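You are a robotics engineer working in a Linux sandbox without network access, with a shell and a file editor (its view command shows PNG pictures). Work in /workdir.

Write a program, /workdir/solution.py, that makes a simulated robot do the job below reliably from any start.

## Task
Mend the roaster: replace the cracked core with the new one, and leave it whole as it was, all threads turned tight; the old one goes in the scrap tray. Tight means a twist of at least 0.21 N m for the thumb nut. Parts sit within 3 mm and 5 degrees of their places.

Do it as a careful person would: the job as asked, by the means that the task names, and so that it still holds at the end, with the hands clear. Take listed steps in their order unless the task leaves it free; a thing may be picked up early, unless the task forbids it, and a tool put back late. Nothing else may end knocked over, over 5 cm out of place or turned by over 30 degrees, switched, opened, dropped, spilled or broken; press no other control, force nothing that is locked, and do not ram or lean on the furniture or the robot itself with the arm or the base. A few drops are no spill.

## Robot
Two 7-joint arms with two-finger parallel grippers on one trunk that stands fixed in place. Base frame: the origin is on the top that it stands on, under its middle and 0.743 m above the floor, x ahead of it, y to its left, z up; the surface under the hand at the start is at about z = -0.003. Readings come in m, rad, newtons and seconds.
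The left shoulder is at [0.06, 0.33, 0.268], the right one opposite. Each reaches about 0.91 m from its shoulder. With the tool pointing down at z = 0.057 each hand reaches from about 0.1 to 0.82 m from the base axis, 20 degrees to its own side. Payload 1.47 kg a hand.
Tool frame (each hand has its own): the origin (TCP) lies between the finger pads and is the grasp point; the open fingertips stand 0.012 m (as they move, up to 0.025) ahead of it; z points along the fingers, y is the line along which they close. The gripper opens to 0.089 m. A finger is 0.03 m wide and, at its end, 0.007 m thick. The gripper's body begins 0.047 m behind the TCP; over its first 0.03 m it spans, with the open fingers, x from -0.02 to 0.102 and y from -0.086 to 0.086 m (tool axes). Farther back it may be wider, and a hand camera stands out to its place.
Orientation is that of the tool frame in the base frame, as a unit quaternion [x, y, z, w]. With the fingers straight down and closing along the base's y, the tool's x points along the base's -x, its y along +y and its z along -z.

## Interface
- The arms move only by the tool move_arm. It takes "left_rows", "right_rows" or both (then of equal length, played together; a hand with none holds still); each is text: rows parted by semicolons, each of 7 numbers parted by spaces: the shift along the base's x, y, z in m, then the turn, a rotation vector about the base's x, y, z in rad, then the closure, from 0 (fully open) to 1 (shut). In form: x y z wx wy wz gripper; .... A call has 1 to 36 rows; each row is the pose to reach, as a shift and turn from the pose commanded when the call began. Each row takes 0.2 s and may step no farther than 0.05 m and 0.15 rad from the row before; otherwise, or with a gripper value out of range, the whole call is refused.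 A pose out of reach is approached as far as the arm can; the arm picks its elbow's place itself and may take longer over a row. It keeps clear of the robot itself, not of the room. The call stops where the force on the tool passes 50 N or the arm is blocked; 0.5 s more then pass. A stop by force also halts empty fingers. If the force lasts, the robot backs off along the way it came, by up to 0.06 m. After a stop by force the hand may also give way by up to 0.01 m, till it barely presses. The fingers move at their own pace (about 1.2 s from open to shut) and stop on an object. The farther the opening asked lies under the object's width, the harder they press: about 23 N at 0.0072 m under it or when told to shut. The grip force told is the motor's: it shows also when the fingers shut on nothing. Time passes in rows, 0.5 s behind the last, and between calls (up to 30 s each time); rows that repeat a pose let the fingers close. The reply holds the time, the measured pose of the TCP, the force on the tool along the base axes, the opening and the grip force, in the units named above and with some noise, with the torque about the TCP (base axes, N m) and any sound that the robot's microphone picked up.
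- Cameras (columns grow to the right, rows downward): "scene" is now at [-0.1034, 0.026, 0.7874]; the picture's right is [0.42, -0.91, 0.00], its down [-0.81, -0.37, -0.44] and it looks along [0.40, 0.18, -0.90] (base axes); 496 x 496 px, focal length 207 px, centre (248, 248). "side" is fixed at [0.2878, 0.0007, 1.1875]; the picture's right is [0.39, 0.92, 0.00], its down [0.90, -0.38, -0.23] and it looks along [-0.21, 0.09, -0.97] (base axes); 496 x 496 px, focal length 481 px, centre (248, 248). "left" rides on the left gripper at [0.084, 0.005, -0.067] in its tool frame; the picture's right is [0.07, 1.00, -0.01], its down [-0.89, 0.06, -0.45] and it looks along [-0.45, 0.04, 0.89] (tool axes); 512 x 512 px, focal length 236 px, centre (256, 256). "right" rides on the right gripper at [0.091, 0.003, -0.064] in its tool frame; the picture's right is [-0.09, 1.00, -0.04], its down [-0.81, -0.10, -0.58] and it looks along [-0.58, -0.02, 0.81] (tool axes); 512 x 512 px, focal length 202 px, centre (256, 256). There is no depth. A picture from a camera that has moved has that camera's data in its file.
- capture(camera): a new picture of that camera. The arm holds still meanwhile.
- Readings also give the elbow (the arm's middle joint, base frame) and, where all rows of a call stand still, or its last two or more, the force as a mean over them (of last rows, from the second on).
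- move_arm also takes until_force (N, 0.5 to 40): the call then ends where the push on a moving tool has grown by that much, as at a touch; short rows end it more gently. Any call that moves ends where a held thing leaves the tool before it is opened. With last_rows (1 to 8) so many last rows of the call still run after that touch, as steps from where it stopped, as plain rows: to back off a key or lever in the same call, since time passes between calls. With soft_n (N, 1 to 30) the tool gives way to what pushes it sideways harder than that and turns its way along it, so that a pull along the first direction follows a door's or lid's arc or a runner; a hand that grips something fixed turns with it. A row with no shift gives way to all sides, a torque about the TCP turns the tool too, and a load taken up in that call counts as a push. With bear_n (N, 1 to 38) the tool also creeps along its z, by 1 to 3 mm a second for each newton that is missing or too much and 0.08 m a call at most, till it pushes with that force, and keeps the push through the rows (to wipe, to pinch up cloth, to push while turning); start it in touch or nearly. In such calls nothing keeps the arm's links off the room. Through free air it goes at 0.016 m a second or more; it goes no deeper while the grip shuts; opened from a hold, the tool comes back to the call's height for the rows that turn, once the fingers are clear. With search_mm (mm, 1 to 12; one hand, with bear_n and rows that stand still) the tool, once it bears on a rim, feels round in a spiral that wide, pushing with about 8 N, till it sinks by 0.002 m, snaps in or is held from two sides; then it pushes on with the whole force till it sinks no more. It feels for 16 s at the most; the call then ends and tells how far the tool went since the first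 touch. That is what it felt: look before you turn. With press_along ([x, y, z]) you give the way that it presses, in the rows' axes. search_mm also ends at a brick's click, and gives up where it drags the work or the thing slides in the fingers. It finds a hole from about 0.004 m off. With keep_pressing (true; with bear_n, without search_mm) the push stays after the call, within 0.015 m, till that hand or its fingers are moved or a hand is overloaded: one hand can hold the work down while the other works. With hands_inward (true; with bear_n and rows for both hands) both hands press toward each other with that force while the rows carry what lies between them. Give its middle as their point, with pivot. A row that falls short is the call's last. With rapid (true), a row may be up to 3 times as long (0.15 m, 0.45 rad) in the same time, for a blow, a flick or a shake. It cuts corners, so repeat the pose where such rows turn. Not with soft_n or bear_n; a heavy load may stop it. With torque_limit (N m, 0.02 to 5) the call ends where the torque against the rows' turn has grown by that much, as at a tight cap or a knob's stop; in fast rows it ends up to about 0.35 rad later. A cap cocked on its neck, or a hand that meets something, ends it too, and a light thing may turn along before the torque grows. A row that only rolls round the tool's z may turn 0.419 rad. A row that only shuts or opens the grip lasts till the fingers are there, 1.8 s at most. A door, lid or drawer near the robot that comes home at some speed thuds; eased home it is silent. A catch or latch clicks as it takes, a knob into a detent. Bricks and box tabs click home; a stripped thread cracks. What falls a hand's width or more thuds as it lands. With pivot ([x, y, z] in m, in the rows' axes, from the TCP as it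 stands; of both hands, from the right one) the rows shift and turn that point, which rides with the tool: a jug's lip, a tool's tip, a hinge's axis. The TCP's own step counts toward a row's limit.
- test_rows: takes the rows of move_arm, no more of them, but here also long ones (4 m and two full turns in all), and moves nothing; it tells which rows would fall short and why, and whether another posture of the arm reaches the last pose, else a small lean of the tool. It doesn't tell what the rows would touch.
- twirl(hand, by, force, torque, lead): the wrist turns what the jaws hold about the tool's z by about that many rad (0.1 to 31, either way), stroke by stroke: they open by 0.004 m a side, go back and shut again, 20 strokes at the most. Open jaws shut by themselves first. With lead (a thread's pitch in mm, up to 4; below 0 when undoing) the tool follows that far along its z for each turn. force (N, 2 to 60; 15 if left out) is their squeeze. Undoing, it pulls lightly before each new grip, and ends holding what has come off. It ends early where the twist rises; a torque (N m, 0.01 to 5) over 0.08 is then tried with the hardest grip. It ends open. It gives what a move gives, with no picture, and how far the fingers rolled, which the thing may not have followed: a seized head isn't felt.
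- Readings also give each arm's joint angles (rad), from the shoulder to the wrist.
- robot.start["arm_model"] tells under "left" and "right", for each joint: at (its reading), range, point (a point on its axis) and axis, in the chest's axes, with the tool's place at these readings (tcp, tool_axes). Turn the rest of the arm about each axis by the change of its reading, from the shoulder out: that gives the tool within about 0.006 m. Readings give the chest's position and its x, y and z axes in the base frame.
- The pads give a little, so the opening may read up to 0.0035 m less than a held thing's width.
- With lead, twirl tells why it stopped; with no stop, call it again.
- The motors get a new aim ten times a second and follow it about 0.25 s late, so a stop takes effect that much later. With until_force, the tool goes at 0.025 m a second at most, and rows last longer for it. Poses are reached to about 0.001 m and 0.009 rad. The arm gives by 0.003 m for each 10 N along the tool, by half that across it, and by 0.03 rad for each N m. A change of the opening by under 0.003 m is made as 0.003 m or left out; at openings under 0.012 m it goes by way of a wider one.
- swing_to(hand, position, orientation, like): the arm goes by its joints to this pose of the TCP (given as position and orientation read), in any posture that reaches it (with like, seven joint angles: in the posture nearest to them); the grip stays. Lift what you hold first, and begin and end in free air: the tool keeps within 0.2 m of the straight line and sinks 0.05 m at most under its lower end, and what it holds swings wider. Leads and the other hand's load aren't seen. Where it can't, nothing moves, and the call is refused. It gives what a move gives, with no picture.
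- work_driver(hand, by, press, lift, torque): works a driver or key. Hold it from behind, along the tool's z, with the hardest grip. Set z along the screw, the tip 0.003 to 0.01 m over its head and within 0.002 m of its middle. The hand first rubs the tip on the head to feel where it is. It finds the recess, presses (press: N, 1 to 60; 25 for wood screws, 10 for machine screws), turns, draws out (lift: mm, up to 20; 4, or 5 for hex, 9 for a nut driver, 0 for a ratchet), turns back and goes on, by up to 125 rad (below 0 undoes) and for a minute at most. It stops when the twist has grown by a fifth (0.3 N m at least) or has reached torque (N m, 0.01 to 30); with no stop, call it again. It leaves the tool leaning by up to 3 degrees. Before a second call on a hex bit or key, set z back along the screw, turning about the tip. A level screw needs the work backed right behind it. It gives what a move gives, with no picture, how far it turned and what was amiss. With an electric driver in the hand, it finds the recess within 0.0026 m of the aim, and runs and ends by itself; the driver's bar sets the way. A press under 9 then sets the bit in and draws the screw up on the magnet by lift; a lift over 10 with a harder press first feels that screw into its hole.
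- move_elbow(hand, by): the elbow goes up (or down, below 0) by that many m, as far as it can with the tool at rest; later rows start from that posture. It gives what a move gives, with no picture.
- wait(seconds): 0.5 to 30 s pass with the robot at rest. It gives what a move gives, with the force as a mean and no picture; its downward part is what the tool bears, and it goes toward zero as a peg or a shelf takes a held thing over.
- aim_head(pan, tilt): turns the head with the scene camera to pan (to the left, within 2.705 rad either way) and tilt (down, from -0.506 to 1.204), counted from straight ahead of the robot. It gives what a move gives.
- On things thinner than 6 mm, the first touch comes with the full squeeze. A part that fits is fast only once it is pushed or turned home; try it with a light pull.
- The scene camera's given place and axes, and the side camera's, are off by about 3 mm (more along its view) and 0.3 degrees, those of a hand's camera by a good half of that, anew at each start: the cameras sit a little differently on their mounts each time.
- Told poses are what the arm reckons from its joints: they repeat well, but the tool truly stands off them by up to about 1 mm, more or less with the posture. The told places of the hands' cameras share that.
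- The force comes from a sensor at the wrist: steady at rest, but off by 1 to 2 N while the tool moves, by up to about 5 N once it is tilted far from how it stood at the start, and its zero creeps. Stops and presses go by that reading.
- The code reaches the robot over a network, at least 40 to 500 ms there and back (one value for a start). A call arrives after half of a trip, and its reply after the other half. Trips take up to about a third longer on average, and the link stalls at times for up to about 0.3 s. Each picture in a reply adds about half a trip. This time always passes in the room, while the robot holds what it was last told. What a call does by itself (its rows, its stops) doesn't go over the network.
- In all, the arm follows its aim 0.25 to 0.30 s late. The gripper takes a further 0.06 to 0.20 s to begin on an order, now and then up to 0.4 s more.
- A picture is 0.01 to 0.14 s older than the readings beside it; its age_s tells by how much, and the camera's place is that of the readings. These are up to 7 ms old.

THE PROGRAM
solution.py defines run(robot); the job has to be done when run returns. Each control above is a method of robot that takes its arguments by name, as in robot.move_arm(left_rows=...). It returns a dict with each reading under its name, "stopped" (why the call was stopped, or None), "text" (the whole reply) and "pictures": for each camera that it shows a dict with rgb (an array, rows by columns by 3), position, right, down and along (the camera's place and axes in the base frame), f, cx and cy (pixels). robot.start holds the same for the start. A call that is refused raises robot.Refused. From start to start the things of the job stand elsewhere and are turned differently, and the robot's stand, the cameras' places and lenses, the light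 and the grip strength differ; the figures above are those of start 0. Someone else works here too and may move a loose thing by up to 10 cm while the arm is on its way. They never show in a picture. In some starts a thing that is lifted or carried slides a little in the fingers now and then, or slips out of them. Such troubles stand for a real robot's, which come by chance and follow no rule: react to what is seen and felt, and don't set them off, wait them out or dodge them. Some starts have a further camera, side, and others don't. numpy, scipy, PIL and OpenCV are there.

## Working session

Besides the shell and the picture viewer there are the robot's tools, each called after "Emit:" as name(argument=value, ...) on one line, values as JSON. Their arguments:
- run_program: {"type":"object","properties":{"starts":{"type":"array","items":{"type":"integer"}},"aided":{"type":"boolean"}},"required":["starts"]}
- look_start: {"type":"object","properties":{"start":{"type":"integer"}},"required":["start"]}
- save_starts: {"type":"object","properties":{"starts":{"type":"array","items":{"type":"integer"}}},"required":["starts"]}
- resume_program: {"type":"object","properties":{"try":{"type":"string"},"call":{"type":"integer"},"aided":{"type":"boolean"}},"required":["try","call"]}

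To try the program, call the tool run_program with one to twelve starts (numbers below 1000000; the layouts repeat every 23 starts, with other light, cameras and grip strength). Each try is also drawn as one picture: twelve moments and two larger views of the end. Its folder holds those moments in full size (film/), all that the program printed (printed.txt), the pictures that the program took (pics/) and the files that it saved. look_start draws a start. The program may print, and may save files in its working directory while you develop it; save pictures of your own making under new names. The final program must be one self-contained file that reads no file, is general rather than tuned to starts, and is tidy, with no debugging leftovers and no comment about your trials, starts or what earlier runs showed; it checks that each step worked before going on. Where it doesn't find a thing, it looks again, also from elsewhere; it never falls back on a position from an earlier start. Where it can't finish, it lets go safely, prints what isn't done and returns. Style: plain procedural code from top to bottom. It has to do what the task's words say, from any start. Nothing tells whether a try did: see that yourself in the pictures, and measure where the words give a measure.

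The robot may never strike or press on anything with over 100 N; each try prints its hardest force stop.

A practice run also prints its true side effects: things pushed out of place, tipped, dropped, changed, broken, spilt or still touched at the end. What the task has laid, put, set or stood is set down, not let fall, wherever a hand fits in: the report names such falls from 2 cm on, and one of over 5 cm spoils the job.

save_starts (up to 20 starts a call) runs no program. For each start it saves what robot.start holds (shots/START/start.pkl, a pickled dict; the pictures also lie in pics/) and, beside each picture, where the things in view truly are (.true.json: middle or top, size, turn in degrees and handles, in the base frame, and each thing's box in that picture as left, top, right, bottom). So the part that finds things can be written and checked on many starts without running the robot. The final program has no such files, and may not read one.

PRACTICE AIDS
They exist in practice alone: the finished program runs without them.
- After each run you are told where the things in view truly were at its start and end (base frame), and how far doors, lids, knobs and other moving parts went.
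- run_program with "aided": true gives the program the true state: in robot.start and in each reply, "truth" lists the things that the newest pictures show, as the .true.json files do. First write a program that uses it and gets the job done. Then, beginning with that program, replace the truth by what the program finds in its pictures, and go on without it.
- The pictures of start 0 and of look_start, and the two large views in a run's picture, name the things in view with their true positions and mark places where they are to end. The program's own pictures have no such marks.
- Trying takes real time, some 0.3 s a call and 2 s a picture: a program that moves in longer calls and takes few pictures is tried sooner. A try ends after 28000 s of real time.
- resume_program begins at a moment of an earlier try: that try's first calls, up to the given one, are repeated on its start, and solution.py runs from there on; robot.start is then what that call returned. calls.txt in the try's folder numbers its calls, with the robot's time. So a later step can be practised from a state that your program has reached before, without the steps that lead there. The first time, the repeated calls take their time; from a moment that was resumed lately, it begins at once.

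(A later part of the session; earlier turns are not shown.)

```bash
cd /workdir && cat src/35_parts.py src/60_handling.py
```

```text
# ------------------------------------------------------------ part models

# Each kind of part is described at the nominal size, from the middle of its foot:
#   solids  blocks that it fills
#   edges   points, with their directions, on the edges that show in a picture
#   walls   upright round walls (radius, foot, top), whose outline shows as well
#   cues    pairs of points, with the way in which the first one's tone differs
#   balls   balls round it, for when it is carried
#   grip    how far from its axis and above its foot the fingertips go
#   width, opening   how wide it is there, and how wide the fingers come
#   entry, play      how far above its seat it begins to fit closely, and how closely
#   berth   the room that it wants round its axis on the table
#   bore    the radius of the hole that one can see through
BRIGHTER, REDDER, YELLOWER = (2.0, 0.0, 0.0), (0.0, 3.0, 0.0), (0.0, 0.0, -2.5)
ROD_X = 0.0728


def ring(radius, z, x=0.0, count=None):
    angles = np.linspace(0, 2 * np.pi, count or int(np.clip(radius * 2200, 14, 56)), endpoint=False)
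    cos, sin, zero = np.cos(angles), np.sin(angles), np.zeros_like(angles)
    return np.c_[x + radius * cos, radius * sin, zero + z, -sin, cos, zero]


def line(first, second, count):
    return np.c_[np.linspace(first, second, count), np.tile(np.subtract(second, first), (count, 1))]


def cue(first, second, tone):
    return np.c_[ring(*first, count=10)[:, :3], ring(*second, count=10)[:, :3], np.tile(tone, (10, 1))]


FINGER_EDGES = np.vstack([line([-0.011, 0.04435, 0.01036], [0.011, 0.04435, 0.01036], 10),
                          line([-0.01437, 0.04435, -0.018], [-0.01437, 0.04435, 0.006], 10),
                          line([0.016, 0.0468, 0.0092], [0.016, 0.0499, 0.0092], 8),
                          line([0.016, 0.05113, -0.005], [0.016, 0.05113, 0.006], 8)])
KINDS = {
    "base": dict(
        solids=[block([0, 0], 0.03, 0.0815, foot=0)],
        edges=[ring(0.0816, 0.03), ring(0.0515, 0.033), ring(0.021, 0.04)], walls=[],
        cues=[cue((0.098, 0.0), (0.072, 0.03), YELLOWER)]),
    "rod": dict(
        solids=[block([0, 0], 0.18, 0.003, foot=0)],
        edges=[ring(0.00205, 0.181, count=24)], walls=[(0.0027, 0.05, 0.175)], cues=[]),
    "core": dict(
        solids=[block([0, 0], 0.123, 0.029, foot=0)],
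        edges=[ring(0.0291, 0.123), ring(0.0228, 0.1226), ring(0.0292, 0.001)],
        walls=[(0.0294, 0.005, 0.118)],
        cues=[cue((0.026, 0.123), (0.016, 0.123), BRIGHTER)],
        balls=[[0, 0, z, 0.035] for z in (0.02, 0.06, 0.1)],
        grip=(0.0, 0.094), width=0.058, opening=FULL_GAP, entry=0.01, play=0.0014, berth=0.1),
    "jacket": dict(
        solids=[block([0, 0], 0.129, 0.0578, foot=0), block([0, 0], 0.161, 0.0283, foot=0)],
        edges=[ring(0.0284, 0.161), ring(0.0238, 0.1605), ring(0.058, 0.1285), ring(0.0594, 0.001)],
        walls=[(0.059, 0.005, 0.122)],
        cues=[cue((0.051, 0.13), (0.026, 0.161), REDDER)],
        balls=[[*point[:3], 0.028] for point in ring(0.04, 0.02, count=6)] + [[0, 0, 0.09, 0.068]],
        grip=(0.0, 0.135), width=0.0566, opening=FULL_GAP, entry=0.012, play=0.002, berth=0.13),
    "yoke": dict(
        solids=[block([0, 0], 0.0108, 0, 0.175, 0.0254, foot=0), block([0, 0], 0.0108, 0.0432, foot=0)],
        edges=[ring(0.0432, 0.0108)[np.r_[4:25, 32:53]], ring(0.032, 0.0108, count=24)]
        + [line([way * 0.046, y, 0.0108], [way * 0.084, y, 0.0108], 10)
           for way in (1, -1) for y in (0.0127, -0.0127)]
        + [line([x, -0.01, 0.0108], [x, 0.01, 0.0108], 8) for x in (0.0875, -0.0875)],
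        walls=[],
        cues=[cue((0.053, 0.0108), (0.0375, 0.0108), BRIGHTER)],
        balls=[[0, 0, 0.005, 0.044], [0.07, 0, 0.005, 0.022], [-0.07, 0, 0.005, 0.022]],
        grip=(0.061, 0.0015), width=0.0254, opening=0.044, entry=0.0212, play=0.0016, berth=0.11,
        bore=0.032),
    "nut": dict(
        solids=[block([0, 0], 0.0158, 0.0076, foot=0), block([0, 0], 0.0158, 0.0125, foot=0.0047)],
        edges=[ring(0.0125, 0.0158, count=36), ring(0.003, 0.0158, count=20)], walls=[],
        cues=[cue((0.008, 0.0158), (0.0, 0.0158), BRIGHTER), cue((0.008, 0.0158), (0.022, 0.0158), YELLOWER)],
        balls=[[0, 0, 0.008, 0.015]],
        grip=(0.0, 0.003), width=0.026, opening=0.038, entry=0.0104, play=0.001, berth=0.05),
    "lid": dict(
        solids=[block([0, 0], 0.01, 0.0309, foot=0), block([0, 0], 0.0325, 0.011, foot=0)],
        edges=[ring(0.0309, 0.01), ring(0.0109, 0.0325), ring(0.008, 0.036)], walls=[],
        cues=[cue((0.023, 0.012), (0.004, 0.036), BRIGHTER)],
        balls=[[0, 0, 0.015, 0.032]],
        grip=(0.0, 0.0222), width=0.022, opening=0.044, entry=0.0073, play=0.0012, berth=0.06),
}
# A round part that has fallen over shows other edges and walls, and it has:
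#   rests   the ways it can lie: its tilt, and the height of the middle of its foot
#   rescue  where it is taken: how far from its foot, how wide it is there, and how deep
FALLEN = {
    "core": dict(
        edges=[ring(radius, z) for radius in (0.0291, 0.0228) for z in (0.0, 0.123)],
        walls=[(0.0294, 0.003, 0.058), (0.0294, 0.065, 0.12)],
        rests=[(np.pi / 2, 0.0294)], rescue=(0.098, 0.058, 0.012)),
    "jacket": dict(
        edges=KINDS["jacket"]["edges"],
        walls=[(0.059, 0.005, 0.06), (0.059, 0.067, 0.122), (0.0284, 0.135, 0.158)],
        rests=[(np.pi / 2, 0.059)], rescue=(0.149, 0.0566, 0.008)),
    "nut": dict(
        edges=[ring(0.0125, 0.0158), ring(0.0125, 0.0047), ring(0.0076, 0.0047), ring(0.0076, 0.0, count=24),
               ring(0.0036, 0.0), ring(0.003, 0.0158)],
        walls=[(0.0127, 0.006, 0.015)],
        rests=[(0.73, 0.0051), (np.pi / 2, 0.0128), (np.pi, 0.0158)], rescue=(0.015, 0.026, 0.005)),
    "lid": dict(
        edges=[ring(0.0309, 0.0), ring(0.0309, 0.01)], walls=[],
        rests=[(2.27, 0.03), (np.pi, 0.036)], rescue=(0.005, 0.0618, 0.01)),
}
# The parts from the bottom up, each with its kind, its seat on the base and the part that locates it.
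PARTS = {"base": ("base", [0, 0, 0], "base"),
         "first rod": ("rod", [ROD_X, 0, 0], "base"),
         "second rod": ("rod", [-ROD_X, 0, 0], "base"),
         "cracked core": ("core", [0, 0, 0.03], "base"),
         "new core": ("core", [0, 0, 0.03], "base"),
         "jacket": ("jacket", [0, 0, 0.03], "base"),
         "yoke": ("yoke", [0, 0, 0.1598], "base"),
         "first nut": ("nut", [ROD_X, 0, 0.1706], "first rod"),
         "second nut": ("nut", [-ROD_X, 0, 0.1706], "second rod"),
         "lid": ("lid", [0, 0, 0.1837], "jacket")}


def kind_of(name):
    return KINDS[PARTS[name][0]]


def fallen_kind_of(name):
    return {"rests": [(0.0, 0.005)], **kind_of(name), **FALLEN.get(PARTS[name][0], {})}


def parts_that_are(where):
    return [name for name in PARTS if name in THINGS and THINGS[name]["where"] == where]


def pose_of(name, view=None):
    """Where a part's foot is, and its axes: now, or when a picture was taken."""
    thing = THINGS[name]
    if thing["where"] not in ARMS:
        return thing["place"], thing["axes"]
    arm = (ARMS if view is None else view["arms"])[thing["where"]]
    return arm["position"] + arm["tool"] @ thing["place"], arm["tool"] @ thing["axes"]


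def on_part(name, points):
    """Points of a part's model in the base frame."""
    place, axes = pose_of(name)
    return place + STATE["scale"] * np.asarray(points) @ axes.T


def middle_of(name):
    return on_part(name, UP * kind_of(name)["solids"][0][-1] / 2)


def tilt_of(name):
    return np.arccos(np.clip(pose_of(name)[1][2, 2], -1, 1))


def hull_of(name, margin=0.0):
    """Points all round a part's model."""
    return np.vstack([ring(half_width + radius + margin, height, end, 12)[:, :3]
                      for *_, half_length, half_width, radius, foot, top in kind_of(name)["solids"]
                      for height in (foot, top) for end in (half_length, -half_length)])


def bottom_of(name):
    return on_part(name, hull_of(name))[:, 2].min()


def seat_of(name):
    support = PARTS[name][2]
    return on_part(support, np.subtract(PARTS[name][1], PARTS[support][1]))


def height_of(name):
    """How far a part is above its seat."""
    return pose_of(name)[0][2] - seat_of(name)[2]


def set_pose(name, place, axes, where=None):
    """Note a part's pose, and where it is: seated, loose, or in one of the hands."""
    where, scale = where or THINGS[name]["where"], STATE["scale"]
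    if axes[2, 2] > 0.995:
        yaw = bearing(axes[:, 0])
        blocks = [block(place, place[2] + top, radius, 2 * half_length, 2 * half_width, yaw)
                  for *_, half_length, half_width, radius, _, top
                  in scale * np.array(kind_of(name)["solids"])]
    else:
        hull = place + scale * hull_of(name) @ axes.T
        middle, size, turn = cv2.minAreaRect(hull[:, :2].astype(np.float32))
        blocks = [block(middle, hull[:, 2].max(), 0.0, *size, np.radians(turn))]
    if where in ARMS:
        tool = ARMS[where]["tool"]
        place, axes = (place - ARMS[where]["position"]) @ tool, tool.T @ axes
    THINGS[name] = {"where": where, "place": place, "axes": axes, "blocks": blocks}


def lose(name):
    """Note that a part is no longer where it was."""
    STATE["last seen"][name] = pose_of(name)[0]
    del THINGS[name]


# ---------------------------------------------------------------- handling

FACET = np.pi / 6
# The ways to take a part, best first: the hand's lean and, on a thread, its stroke.
NUT_STYLES = [(0.0, 10 * FACET), (0.0, 8 * FACET), (0.0, 6 * FACET), (0.0, 4 * FACET),
              (0.22, 4 * FACET), (0.42, 4 * FACET), (0.48, 2 * FACET)]
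PLAIN_STYLES = [(0.0, 0.0), (0.25, 0.0), (0.45, 0.0)]
# For a nut that lies close by something: the lean, and where along the fingertips it is held.
CORNER_STYLES = [(0.0, -0.01), (0.25, -0.01), (0.0, 0.01), (0.4, -0.007)]
# Where a part is tried round its seat, in units of its play.
FEELING_ROUND = [(0, 0), (1, 0), (-1, 0), (0.5, 0.9), (-0.5, -0.9), (-0.5, 0.9), (0.5, -0.9),
                 (2, 0), (-2, 0)]


def has_fallen_over(name):
    return THINGS[name]["where"] == "loose" and is_round([name]) and tilt_of(name) > 0.55


def nominal_hold(name, lean, end):
    """A part's pose in the tool's frame when it is taken with a lean, from one end."""
    kind, tool = kind_of(name), pointing_down(end, lean)
    aside, above = STATE["scale"] * np.array(kind["grip"])
    tips = np.array([0.02 * lean, 0.0, tip_reach(STATE["scale"] * kind["width"])])
    spot = UP * (above + (0.015 - tips[0]) * np.sin(lean)) - aside * heading(end)
    return tips - spot @ tool, tool.T


def rescue_hold(name, lean, turn=0.0, along=0.0):
    """The same for a part that lies anyhow, with the hand's lean counted from the vertical."""
    above, width, depth = STATE["scale"] * np.array(fallen_kind_of(name)["rescue"])
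    place, axes = pose_of(name)
    tool = pointing_down(bearing(axes[:, 1]) + np.pi / 2 + turn, lean)
    spot = place + (0.65 if along else 1.0) * above * axes[:, 2]
    dip = 0.012 * abs(np.sin(lean)) - along * np.sin(lean)
    depth = min(depth, (spot[2] - bottom_of(name) - 0.002 - dip) / np.cos(lean))
    return [along, 0.0, tip_reach(width) - depth] + (place - spot) @ tool, tool.T @ axes


def styles_for(name, where):
    """The ways to take a part at a place, best first: for each its holds and its stroke."""
    ends = [0.0] if is_round([name]) and tilt_of(name) < 0.1 else [0.0, np.pi]
    if has_fallen_over(name):
        styles = [([rescue_hold(name, lean)], 0.0) for lean in (0.42, 0.22, 0.0, -0.3)]
    else:
        styles = [([nominal_hold(name, lean, end) for end in ends], stroke)
                  for lean, stroke in (NUT_STYLES if "nut" in name and where == "seated" else PLAIN_STYLES)]
    if "nut" in name and where == "loose":
        styles += [([rescue_hold(name, lean, turn, along) for turn in YAWS[::2]], 0.0)
                   for lean, along in CORNER_STYLES]
    return styles


def jaws_for(name):
    """How wide a part is where it is taken, and how wide the fingers come."""
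    kind = fallen_kind_of(name)
    if THINGS[name]["where"] in ARMS:
        width = ARMS[THINGS[name]["where"]]["width"]
    else:
        width = STATE["scale"] * (kind["rescue"][1] if has_fallen_over(name) else kind["width"])
    return width, kind["opening"] if width < kind["opening"] else FULL_GAP


def hold_of(name):
    return THINGS[name]["place"], THINGS[name]["axes"]


def hold_on_edge(name, lean):
    """A hold that stands a slanting part on its lowest point, with the hand at a lean."""
    (place, axes), tool = hold_of(name), pointing_down(0.0, lean)
    hull = place + STATE["scale"] * hull_of(name) @ axes.T
    return hull[(hull @ tool[2]).argmin()], tool.T


def hand_pose(hold, place, axes):
    """The tool's pose that has a held part at a place."""
    tool = axes @ hold[1].T
    return place - tool @ hold[0], tool


def parking_spots(name, hands):
    """Some bare places for a part within reach of the hands, each with its drawback."""
    berth = kind_of(name)["berth"]
    room = np.minimum(depth_in(STATE["bare"]) + 0.015, STATE["clutter"])
    room = np.minimum(room, block_distances(grid_at(-0.4), obstacles(("table", name))).min(2))
    score = np.minimum(room - berth, 0.0) * 4 + np.minimum(room - berth, 0.03)
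    score -= 0.1 * np.abs(apart(GRID.T, pose_of("base")[0]).T - 0.15 - berth)
    score -= 0.5 * np.maximum(0.16 - depth_in(inside(SHAPES["table"], -0.3)), 0)
    for hand in ARMS:
        reach = apart(GRID.T, ARMS[hand]["shoulder"]).T
        score -= np.maximum(0.18 - reach, 0) + (hand in hands) * np.maximum(np.abs(reach - 0.43) - 0.18, 0)
    score[room < 0.75 * berth] = -np.inf
    spots = []
    while len(spots) < 6 and score.max() > -np.inf:
        cell = np.unravel_index(score.argmax(), score.shape)
        spots.append((at_height(GRID[cell], STATE["table"]), -0.3 * score[cell]))
        score[apart(GRID.T, GRID[cell]).T < 0.07] = -np.inf
    return spots


def choices_at(hand, name, where):
    """The poses open to a part at a place, with their drawbacks; and what the fingers may touch."""
    turns = about(np.outer(YAWS, UP))
    if where == "seated":
        spots, skip = [(seat_of(name), 0.0)], parts_that_are("seated")
        if name == "yoke":
            turns = [pose_of(name if name in skip else "base")[1]]
        elif "core" in name:
            clear_of_rods = np.add.outer([0, np.pi], [-0.8, -0.5, -0.25, 0.25, 0.5, 0.8])
            turns = about(np.outer(clear_of_rods, UP)) @ pose_of("base")[1]
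    elif where == "loose":
        spots, skip = [(pose_of(name)[0], 0.0)], ["table", name]
        skip += [b for b in obstacles() if b[-1] < bottom_of(name) + 0.004
                 or block_distances(middle_of(name), [b]) < 0]
        if tilt_of(name) > 3.0:
            turns = turns @ pose_of(name)[1]
        elif not is_round([name]) or tilt_of(name) > 0.1:
            turns = [pose_of(name)[1]]
    elif where == "tray":
        spots, skip = [(STATE["tray"], 0.0)], ["table", "tray"]
    else:
        spots = parking_spots(name, [hand] if where == "aside" else list(ARMS))
        turns, skip = turns[::2], ["table", name]
    return [(spot, axes, cost) for spot, cost in spots for axes in turns
            if 0.12 < apart(spot, ARMS[hand]["shoulder"]) < 0.8], skip


def plan_at(hand, name, hold, where, stroke=0.0):
    """A plan to take a part where it is, or to put it: seated, in the tray, aside or midway."""
    (choices, skip), rise = choices_at(hand, name, where), 0.09
    if where == "seated":
        rise = max(0.06, on_part("base", UP * 0.205)[2] - seat_of(name)[2])
    turns = about(np.outer(np.linspace(0, stroke, 5 if stroke and where == "seated" else 1), UP))
    ways = [[hand_pose(hold, spot + UP * rise, axes)]
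            + [hand_pose(hold, spot, turn @ axes) for turn in turns] for spot, axes, _ in choices]
    if ways and ways[0][0][1][2, 2] > -0.85:
        ways = [[(way[0][0], pointing_down(bearing(way[0][1][:, 0])))] + way for way in ways]
    costs = np.array([choice[2] for choice in choices])
    plan = ways and best_plan(hand, ways, hand_balls(hand, jaws_for(name)[1]), skip, costs)
    if not plan:
        return None
    spot, axes, _ = choices[plan["index"]]
    return {**plan, "hold": hold, "spot": spot, "axes": axes, "rise": rise, "stroke": stroke,
            "where": where}


def plans_at(name, where, way=1):
    """For the first style that has room at a place, or else the roomiest, each hand's plans, best first."""
    options = []
    for holds, stroke in styles_for(name, where):
        plans = [plan for hand in ARMS for hold in holds
                 if (plan := plan_at(hand, name, hold, where, way * stroke))]
        if plans:
            ease = np.array([min(plan["room"], 0.008) - 0.006 * plan["failures"] for plan in plans])
            plans = [plan for plan, own in zip(plans, ease) if own > ease.max() - 0.002]
            options.append((ease.max() - 0.0004 * len(options), plans))
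            if ease.max() >= 0.008:
                break
    if not options:
        raise Setback(f"no hand can get at the {name}")
    return sorted(max(options, key=lambda option: option[0])[1], key=lambda plan: -plan["score"])


def choose_grip(name, goal):
    """A plan to take a part so that it can go to its goal, or else midway between the arms."""
    here = THINGS[name]["where"]
    if tilt_of(name) > 0.1:
        return plans_at(name, here)[0], "midway"
    if goal == "seated":
        for ending in plans_at(name, goal, -1):
            plan = plan_at(ending["hand"], name, ending["hold"], here, -ending["stroke"])
            if plan:
                return plan, goal
        return plans_at(name, here)[0], "midway"
    plans = plans_at(name, here)
    for plan in plans:
        if plan_at(plan["hand"], name, plan["hold"], goal):
            return plan, goal
    return plans[0], "midway"


def reach_for(name, plan):
    """Put the open fingers round a part; False where it has turned out to be elsewhere."""
    hand, kind, views = plan["hand"], kind_of(name), []
    ARMS[hand]["width"], opening = jaws_for(name)
    if abs(ARMS[hand]["gap"] - opening) > 0.003:
        move(hand, gap=opening)
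    if not travel(plan):
        raise Setback(f"the {hand} arm finds no clear route to the {name}")
    over = STATE["scale"] * (kind["solids"][-1][-1] - kind["grip"][1]) + 0.014
    over += 0.025 * has_fallen_over(name)
    for _ in range(2):
        views.append(look(hand))
        if not recheck_part(name, views):
            return False
        place, axes = pose_of(name)
        if is_round([name]):
            axes = about(np.cross(plan["axes"][:, 2], axes[:, 2])) @ plan["axes"]
            set_pose(name, place, axes)
        if np.linalg.norm(turn_between(plan["axes"], axes)) > 0.2:
            return False
        move(hand, *hand_pose(plan["hold"], place + UP * over, axes))
    depth = hand_pose(plan["hold"], place, axes)[0][2]
    if lower(hand, ARMS[hand]["position"][2] - depth, 0.004):
        if ARMS[hand]["position"][2] > depth + 0.004:
            raise Setback(f"the fingers met something above the {name}")
        rise(hand, 0.001)
    return True


def close_on(name, hand):
    arm = ARMS[hand]
    arm["idle force"], arm["idle moment"] = arm["force"], arm["moment"]
    move(hand, gap=0.0)
    if "nut" in name and has_fallen_over(name):
        arm["width"] = np.clip(arm["gap"], 0.014, arm["width"])
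    if not grips(hand):
        raise Setback(f"the fingers did not close on the {name}")


def pick(name, goal):
    """Take a part up, if it is still where it was seen, and note where the hand can bring it."""
    plan, errand = choose_grip(name, goal)
    hand = plan["hand"]
    if not reach_for(name, plan):
        return
    close_on(name, hand)
    gently = kind_of(name)["entry"] + 0.004 if plan["where"] == "seated" else 0.006
    if plan["where"] == "seated" and plan["stroke"]:
        unscrew(name, plan)
    set_pose(name, *pose_of(name), hand)
    THINGS[name]["place"][1] = 0.0
    ARMS[hand].update(errand=errand, stroke=-plan["stroke"], hold=plan["hold"])
    start = ARMS[hand]["aim"]
    if rise(hand, gently, 0.003, until_force=9.0)["stopped"]:
        move(hand, start, step=0.003, until_force=12.0)
        let_go(name, plan["where"])
        raise Setback(f"the {name} is caught")
    rise(hand, plan["rise"] - gently)


def let_go(name, where):
    hand, opening = THINGS[name]["where"], jaws_for(name)[1]
    set_pose(name, *pose_of(name), where)
    move(hand, gap=opening)
    rise(hand, 0.065)


def set_down(name, plan):
    """Stand a held part on the table or in the tray; True where it is then seen there."""
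    hand, spot = plan["hand"], plan["spot"]
    view = look(hand)
    if not recheck_neighbours(spot, view):
        return False
    if plan["where"] == "tray":
        if not spot_tray(view):
            seek("scrap tray", lambda views: any(map(spot_tray, views)), nearness(spot))
            return False
        if apart(STATE["tray"], spot) > 0.02:
            return False
    known = recheck_hold(name, view)
    hold = plan["hold"] if "on edge" in plan else hold_of(name)
    if np.linalg.norm(turn_between(hold[1], plan["hold"][1])) > 0.1:
        return False
    position, tool = hand_pose(hold, spot, plan["axes"])
    move(hand, at_height(position, ARMS[hand]["aim"][2]), tool)
    touched = (lower(hand, ARMS[hand]["position"][2] - position[2] - 0.005, 0.005)
               or lower(hand, 0.012 if known else 0.04))
    if not touched or ARMS[hand]["position"][2] > position[2] + 0.02:
        STATE["bare"] &= apart(GRID.T, spot).T > 0.04
        raise Setback(f"the {name} did not come down where it should")
    set_pose(name, at_height(pose_of(name)[0], spot[2]), plan["axes"])
    let_go(name, "loose")
    if len(plan["way"]) > 2:
        move(hand, *plan["way"][0])
    if len(plan["way"]) > 2 or "on edge" in plan:
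        lose(name)
        return False
    return recheck_part(name, [look(hand)])


def insert(name, plan, proud):
    """Line a held part up with its seat and lower it in, feeling round where it rests on a rim."""
    hand, kind = plan["hand"], kind_of(name)
    views, entry = [], STATE["scale"] * kind["entry"]

    def line_up(offset=0.0):
        place = at_height(seat_of(name) + offset, pose_of(name)[0][2])
        axes = plan["axes"] if is_round([name]) else pose_of("base")[1]
        move(hand, *hand_pose(hold_of(name), place, axes))

    def check_hold():
        views.append(look(hand))
        if not (recheck_hold(name, views[-1]) and holds_well(name)):
            raise Setback(f"the {name} has slid in the fingers")

    for next_height in (entry + 0.022, entry + 0.004):
        check_hold()
        if not recheck_roaster(views):
            withdraw(hand)
            return False
        support = [PARTS[name][2]]
        fit(support, views, level_spread(support, 0.0007, 0.01), least=0.6)
        line_up()
        if lower(hand, height_of(name) - next_height, 0.005):
            raise Setback(f"the {name} met something above its seat")
    for x, y in FEELING_ROUND:
        line_up(plan["axes"] @ [x, y, 0] * kind["play"])
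        touched = lower(hand, height_of(name) + 0.004)
        if touched and height_of(name) >= proud:
            check_hold()
        if touched and height_of(name) < proud:
            return True
        rise(hand, 0.003)
    raise Setback(f"the {name} does not go into its seat")


def holds_well(name):
    """Whether a part still sits in the fingers much as it was taken."""
    (place, axes), taken = hold_of(name), ARMS[THINGS[name]["where"]]["hold"]
    if "nut" in name and abs(place[0] - taken[0][0]) > 0.0015:
        return False
    return np.linalg.norm(turn_between(axes, taken[1])) < 0.1


def sits_right(name, views, proud=0.0):
    """Whether pictures show a part in its seat, or so much above it."""
    rest = [other for other in parts_that_are("seated") if other != name]
    fit(rest, views, level_spread(rest, 0.001, 0.01, 0.001))
    if fit([name], views, level_spread([name], 0.0015, 0.01, 0.002)) < 0.55:
        lose(name)
        return False
    miss = pose_of(name)[0] - seat_of(name)
    return np.linalg.norm(miss - UP * np.clip(miss[2], 0.0, proud)) < 0.003


def refit(name, plan):
    """Put a held part in its seat, and see that it is there."""
    hand = plan["hand"]
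    if not insert(name, plan, THREAD_START + 0.002 if plan["stroke"] else 0.002):
        return False
    place, axes = pose_of(name)
    set_pose(name, place, about(UP * bearing(axes[:, 0])))
    if plan["stroke"]:
        run_down(name, plan)
        set_pose(name, *pose_of(name), hand)
    let_go(name, "seated")
    if not sits_right(name, [look(hand)], 0.003 if plan["stroke"] else 0.0):
        raise Setback(f"the {name} does not sit right")
    return True


def deliver(name, goal):
    """Take a held part where its hand can bring it; True where it is then at its goal."""
    hand = THINGS[name]["where"]
    arm = ARMS[hand]
    plan = (plan_at(hand, name, hold_of(name), arm["errand"], arm["stroke"])
            or plan_at(hand, name, hold_of(name), "midway"))
    axis = hold_of(name)[1][:, 2]
    for lean in sorted((-1.05, -0.9, -0.75, 0.0),
                       key=lambda lean: 0.1 * abs(lean) - pointing_down(0.0, lean)[2] @ axis):
        if plan is None:
            plan = plan_at(hand, name, hold_on_edge(name, lean), "midway")
            plan = plan and {**plan, "on edge": True}
    if plan is None:
        raise Setback(f"there is no place to put the {name}")
    if not travel(plan):
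        raise Setback(f"the {hand} arm finds no clear route with the {name}")
    done = refit(name, plan) if plan["where"] == "seated" else set_down(name, plan)
    return done and goal in (plan["where"], "aside")


def withdraw(hand):
    """Bring a hand up clear of everything, open unless it carries a part."""
    arm = ARMS[hand]
    for _ in range(8):
        for name in parts_that_are(hand):
            if not grips(hand):
                lose(name)
        try:
            if not parts_that_are(hand) and arm["closure"] > 0.9:
                move(hand, gap=arm["gap"] + 0.014)
            centres, radii = arm_balls(hand)
            if (block_distances(centres[0], obstacles(["walls"])).min(1) - radii)[BODY:].min() > 0.015:
                return
            rise(hand, 0.03, 0.005, until_force=9.0)
        except Setback as setback:
            print(f"While drawing back, {setback}.")
```

```bash
cd /workdir && cat src/40_room.py src/80_job.py
```

```text
# ---------------------------------------------------------------- the room

CELL = 0.005
GRID = np.stack(np.meshgrid(np.arange(-0.7, 0.9, CELL), np.arange(-1.0, 1.0, CELL), indexing="ij"), -1)
TABLE_LENGTH, TABLE_DEPTH = 1.18, 0.715
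WALL_GAP, FENCE_GAP = 0.03, -0.03
CLUTTER_HEIGHT, TRAY_FLOOR, TRAY_RIM = 0.29, 0.004, 0.03


def grid_at(z):
    return np.dstack([GRID, np.full(GRID.shape[:2], z)])


def fit_table(views):
    """The middle and turn of the table, by its four edges in the head's pictures."""
    mounts = np.array([[0.06, 0.36], [0.06, -0.36]])
    reach = np.array([TABLE_DEPTH, TABLE_LENGTH]) / 2
    size = np.round(2 * reach / CELL).astype(int)
    images = [view["tones"] for view in views]
    near_mounts = grid_at(0)[(np.abs(GRID - [0.1, 0]) < [0.12, 0.4]).all(2)]
    colours = [np.nanmedian(sample(image, project(view, near_mounts), np.nan), axis=0)
               for view, image in zip(views, images)]

    def best_at(yaw):
        score = np.zeros(GRID.shape[:2], np.float32)
        flats = [sample(image, project(view, grid_at(STATE["table"]) @ about(UP * yaw).T), np.nan)
                 for view, image in zip(views, images)]
        for flat, colour in zip(flats, colours):
            flat = (flat - colour) * np.float32([0.3, 1.5, 1.0])
            unlike = np.sqrt((flat ** 2).sum(2))
            for axis in (0, 1):
                step = np.sqrt(((np.roll(flat, 2, axis) - np.roll(flat, -2, axis)) ** 2).sum(2))
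                step = step / (step + 0.12) - 0.2
                box = (size[1], 1) if axis == 0 else (1, size[0])
                for way in (1, -1):
                    inside = np.exp(-(np.roll(unlike, 3 * way, axis) / 0.25) ** 2)
                    edge = cv2.boxFilter(np.nan_to_num(step * inside), -1, box, normalize=False)
                    score += np.roll(edge, -way * (size[axis] // 2), axis)
        for mount in mounts @ about(UP * yaw)[:2, :2]:
            score[(np.abs(GRID - mount) > reach).any(2)] = -1
        score = cv2.GaussianBlur(score, (0, 0), 1.0)
        cell = np.unravel_index(score.argmax(), score.shape)
        return score[cell], yaw, tuple(about(UP * yaw) @ at_height(GRID[cell], 0))

    rough = max(best_at(yaw) for yaw in np.radians(np.arange(-24, 25, 2)))[1]
    _, yaw, middle = max(best_at(rough + turn) for turn in np.radians(np.arange(-1.5, 1.6, 0.5)))
    return np.array(middle), yaw if np.dot(middle, heading(yaw)) > 0.06 else yaw + np.pi


def inside(blocks, margin=0.0):
    """Which cells of the table lie under some blocks."""
    return block_distances(grid_at(STATE["table"] - 0.4), blocks).min(2) < margin


def depth_in(mask):
    """How far each cell lies within a mask."""
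    return cv2.distanceTransform(mask.astype(np.uint8), cv2.DIST_L2, 5) * CELL


def opened(mask, radius):
    """The parts of a mask that have room for a disc."""
    return depth_in(depth_in(mask) <= radius) <= radius


def set_out_room(middle, yaw):
    """Note the table, the walls beside it and the robot's feet on it."""
    back, left = heading(yaw), heading(yaw + np.pi / 2)
    SHAPES["table"] = [block(middle, STATE["table"], 0.3, TABLE_DEPTH, TABLE_LENGTH, yaw)]
    SHAPES["walls"] = [
        block(middle + back * (TABLE_DEPTH / 2 + FENCE_GAP + 0.5), 2.0, 0.0, 1.0, 4.0, yaw),
        block(middle + left * (TABLE_LENGTH / 2 + WALL_GAP + 0.5), 2.0, 0.0, 4.0, 1.0, yaw)]
    SHAPES["feet"] = [block([0, 0], 0.04, 0.052), block([-0.016, 0], 0.135, 0.005, 0.16, 0.05)] + [
        block(arm["shoulder"], 0.005, 0.0, 0.175, 0.135) for arm in ARMS.values()]
    STATE.update(back=back, top=inside(SHAPES["table"], -0.31) & ~inside(SHAPES["feet"], 0.005),
                 seen=np.zeros(GRID.shape[:2], bool), bare=np.zeros(GRID.shape[:2], bool))


def flat_tones(view, z):
    """A picture's tones on the grid at some height, without the robot and the known parts."""
    covers = np.zeros(view["tones"].shape[:2], np.uint8)
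    for name in THINGS:
        pixels = project(view, on_part(name, hull_of(name, 0.005)))
        if np.abs(pixels).max() < 9999:
            cv2.fillConvexPoly(covers, cv2.convexHull(pixels.astype(np.int32)), 1)
    image = np.where(covers[..., None], np.nan, view["tones"])
    return sample(image, project(view, grid_at(z)), np.nan)


def table_tone(flat):
    """The tone of the bare table in a flattened picture."""
    known = STATE["bare"] if STATE["bare"].any() else STATE["top"] & (np.linalg.norm(GRID, axis=2) < 0.3)
    known = known & np.isfinite(flat[..., 0])
    return np.median(flat[known], axis=0) if known.sum() > 50 else np.full(3, np.nan)


def add_to_map(view):
    """Note what a picture shows of the table: where it is bare, and where clutter stands."""
    flat = flat_tones(view, STATE["table"])
    steep = apart(GRID.T, view["position"]).T < 1.3 * view["position"][2]
    seen = np.isfinite(flat[..., 0]) & steep & STATE["top"]
    light = np.nan_to_num(flat[..., 0])
    ripple = np.abs(light - cv2.blur(light * seen, (5, 5)) / (cv2.blur(1.0 * seen, (5, 5)) + 1e-6))
    unlike = np.linalg.norm((flat - table_tone(flat)) * [0.3, 2.0, 1.0], axis=2)
    bare = opened(seen & (ripple < 0.06) & (cv2.medianBlur(np.float32(np.nan_to_num(unlike)), 3) < 0.38), 0.02)
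    pieces = ndimage.label(bare)[0]
    bare &= np.bincount(pieces.ravel())[pieces] * CELL ** 2 > 0.008
    if np.isfinite(unlike).any():
        STATE["bare"] |= bare & (STATE["clutter"] > 0 if view["camera"] in ARMS else True)
        STATE["seen"] |= seen
    note_clutter()


def note_clutter():
    """Large patches that are neither bare nor explained count as tall things."""
    strange = STATE["seen"] & ~STATE["bare"] & ~inside(SHAPES["feet"] + SHAPES.get("tray", []), 0.02)
    clutter = opened(strange, 0.04)
    clutter = strange & (depth_in(~clutter) < 0.02)
    STATE["clutter"] = np.minimum(depth_in(~clutter), 1.0) - depth_in(clutter)


def clutter_distances(points):
    """The distance to the clutter, whose upper part leans back as a standing leaflet does."""
    places = points - 0.28 * np.clip(points[..., 2:] - 0.1, 0, 0.2) * STATE["back"]
    cells = (places[..., 1::-1] - GRID[0, 0, ::-1]) / CELL
    return corner_distance(sample(STATE["clutter"], cells, 1.0), points[..., 2] - CLUTTER_HEIGHT)


def spot_tray(view):
    """Find the blue scrap tray in a picture."""
    floor, rim = (flat_tones(view, STATE["table"] + z) for z in (TRAY_FLOOR, TRAY_RIM))
    table = table_tone(floor)
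    blueness = np.minimum(*((flat - 0.35 * table) @ [0.0, -1.0, 1.0] for flat in (floor, rim)))
    blue = (blueness > 0.24) & (floor[..., 0] > table[0] - 1.5) & STATE["top"]
    pieces = ndimage.label(opened(blue, 0.008))[0]
    for piece in 1 + np.argsort(-np.bincount(pieces.ravel())[1:])[:3]:
        cells = GRID[pieces == piece].astype(np.float32)
        middle, size, turn = cv2.minAreaRect(cells)
        if 0.1 < min(size) and max(size) < 0.21 and len(cells) * CELL ** 2 > 0.4 * np.prod(size):
            SHAPES["tray"] = [block(middle, STATE["table"] + TRAY_RIM, 0.015, *size, np.radians(turn))]
            STATE["tray"] = at_height(middle, STATE["table"] + TRAY_FLOOR)
            return True
    return False


# ----------------------------------------------------------------- the job

# One nut alone would tip the yoke, so they are brought home by turns.
STEPS = [("first nut", "aside"), ("second nut", "aside"), ("lid", "aside"), ("yoke", "aside"),
         ("jacket", "aside"), ("cracked core", "tray"), ("new core", "seated"), ("jacket", "seated"),
         ("yoke", "seated"), ("lid", "seated"), ("first nut", "seated"), ("second nut", "seated"),
         ("second nut", "snug"), ("first nut", "tight"), ("second nut", "tight"), ("first nut", "tight")]
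WORDS = {"aside": "take the {} off", "tray": "put the {} in the scrap tray",
         "seated": "fit the {}", "snug": "run the {} home", "tight": "tighten the {}"}


def begin(robot):
    """Take in what the robot tells about itself."""
    for store in (STATE, ARMS, THINGS, SHAPES):
        store.clear()
    STATE.update({"robot": robot, "table": -0.005, "scale": 1.02, "dice": np.random.default_rng(0),
                  "clutter": np.ones(GRID.shape[:2], np.float32), "last seen": {}, "threads": {},
                  "tight": set()})
    for hand in SIDE:
        model = robot.start["arm_model"][hand]
        ARMS[hand] = {"shoulder": np.add(robot.start["chest position"], model["point"][0]),
                      "range": np.transpose(model["range"]), "closure": 0.0, "errand": None,
                      "mount": np.zeros(3), "mounts": [], "dead ends": []}
    take_in(robot.start)
    for hand, arm in ARMS.items():
        note_aim(hand, arm["position"], arm["tool"])
        arm["eye"] = (robot.start["pictures"][hand]["position"] - arm["position"]) @ arm["tool"]


def advance(name, goal):
    """Do the next thing that a part needs on the way to its goal; True once it is there."""
    if name not in THINGS:
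        seek(name, lambda views: spot_part(name, views), nearness(STATE["last seen"][name]))
        return False
    where, place = THINGS[name]["where"], "seated" if goal in TWISTS else goal
    if where in ARMS:
        return deliver(name, place) and place == goal
    if where == "seated" and goal in TWISTS:
        return tighten(name, goal)
    pick(name, place)
    return False


def persist(attempt, *arguments):
    """Repeat an attempt until it tells of success, drawing back after each setback."""
    setbacks = 0
    for arm in ARMS.values():
        arm["dead ends"].clear()
    for _ in range(30):
        try:
            if attempt(*arguments):
                return True
        except Setback as setback:
            print(f"Setback: {setback}.")
            setbacks += 4 if "nowhere" in str(setback) else 1
            give_up_plan()
            for hand, arm in ARMS.items():
                withdraw(hand)
                if arm["errand"] == "seated" and "route" not in str(setback):
                    arm["errand"] = "midway"
            if setbacks >= 8:
                break
    return False


def do_step(number):
    name, goal = STEPS[number]
    if name == "cracked core":
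        set_pose(name, seat_of(name), np.eye(3), "seated")
    return persist(advance, name, goal)


def inspect(faults):
    """Look the finished work over, and note the parts that are not in their places."""
    faults.clear()
    views = look_over(on_part("base", UP * 0.17), 0.28)
    if not views:
        raise Setback("no hand gets over the roaster")
    if not recheck_roaster(views):
        return False
    faults += [name for name in ("yoke", "lid", "first nut", "second nut")
               if name not in THINGS or not sits_right(name, views)]
    views = look_over(STATE["tray"], 0.28)
    if not any(map(spot_tray, views)):
        raise Setback("the scrap tray cannot be made out")
    if not find(["cracked core"], views, places_round(STATE["tray"], 0.06, 0.003)):
        faults.append("cracked core")
    return True


def stand_back(hand):
    """Set down what a hand still holds, and lift it well clear of the work."""
    for name in parts_that_are(hand):
        ARMS[hand]["errand"] = "aside"
        persist(advance, name, "aside")
    arm = ARMS[hand]
    way = [(arm["position"] + UP * height, arm["tool"]) for height in (0.0, 0.07)]
    if still_clear({"hand": hand, "way": way, "outfit": outfit_of(hand), "skip": (), "room": 0.01}):
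        move(hand, *way[1])
    return True


def work(first_step=0):
    """Go through the steps; gives what is left undone."""
    for number in range(first_step, len(STEPS)):
        if not do_step(number):
            return [WORDS[goal].format(name) for name, goal in STEPS[number:]]
    faults = []
    if not persist(inspect, faults):
        return ["look the work over"]
    return [f"put the {name} in its place" for name in faults
            if not (name == "lid" and persist(advance, name, "seated"))]


def run(robot):
    begin(robot)
    undone = work() if persist(survey, robot) else ["all of it, since its things were not found"]
    for hand in ARMS:
        persist(stand_back, hand)
    print("Not done: " + "; ".join(undone) + "." if undone else "Done: the roaster is mended.")
```

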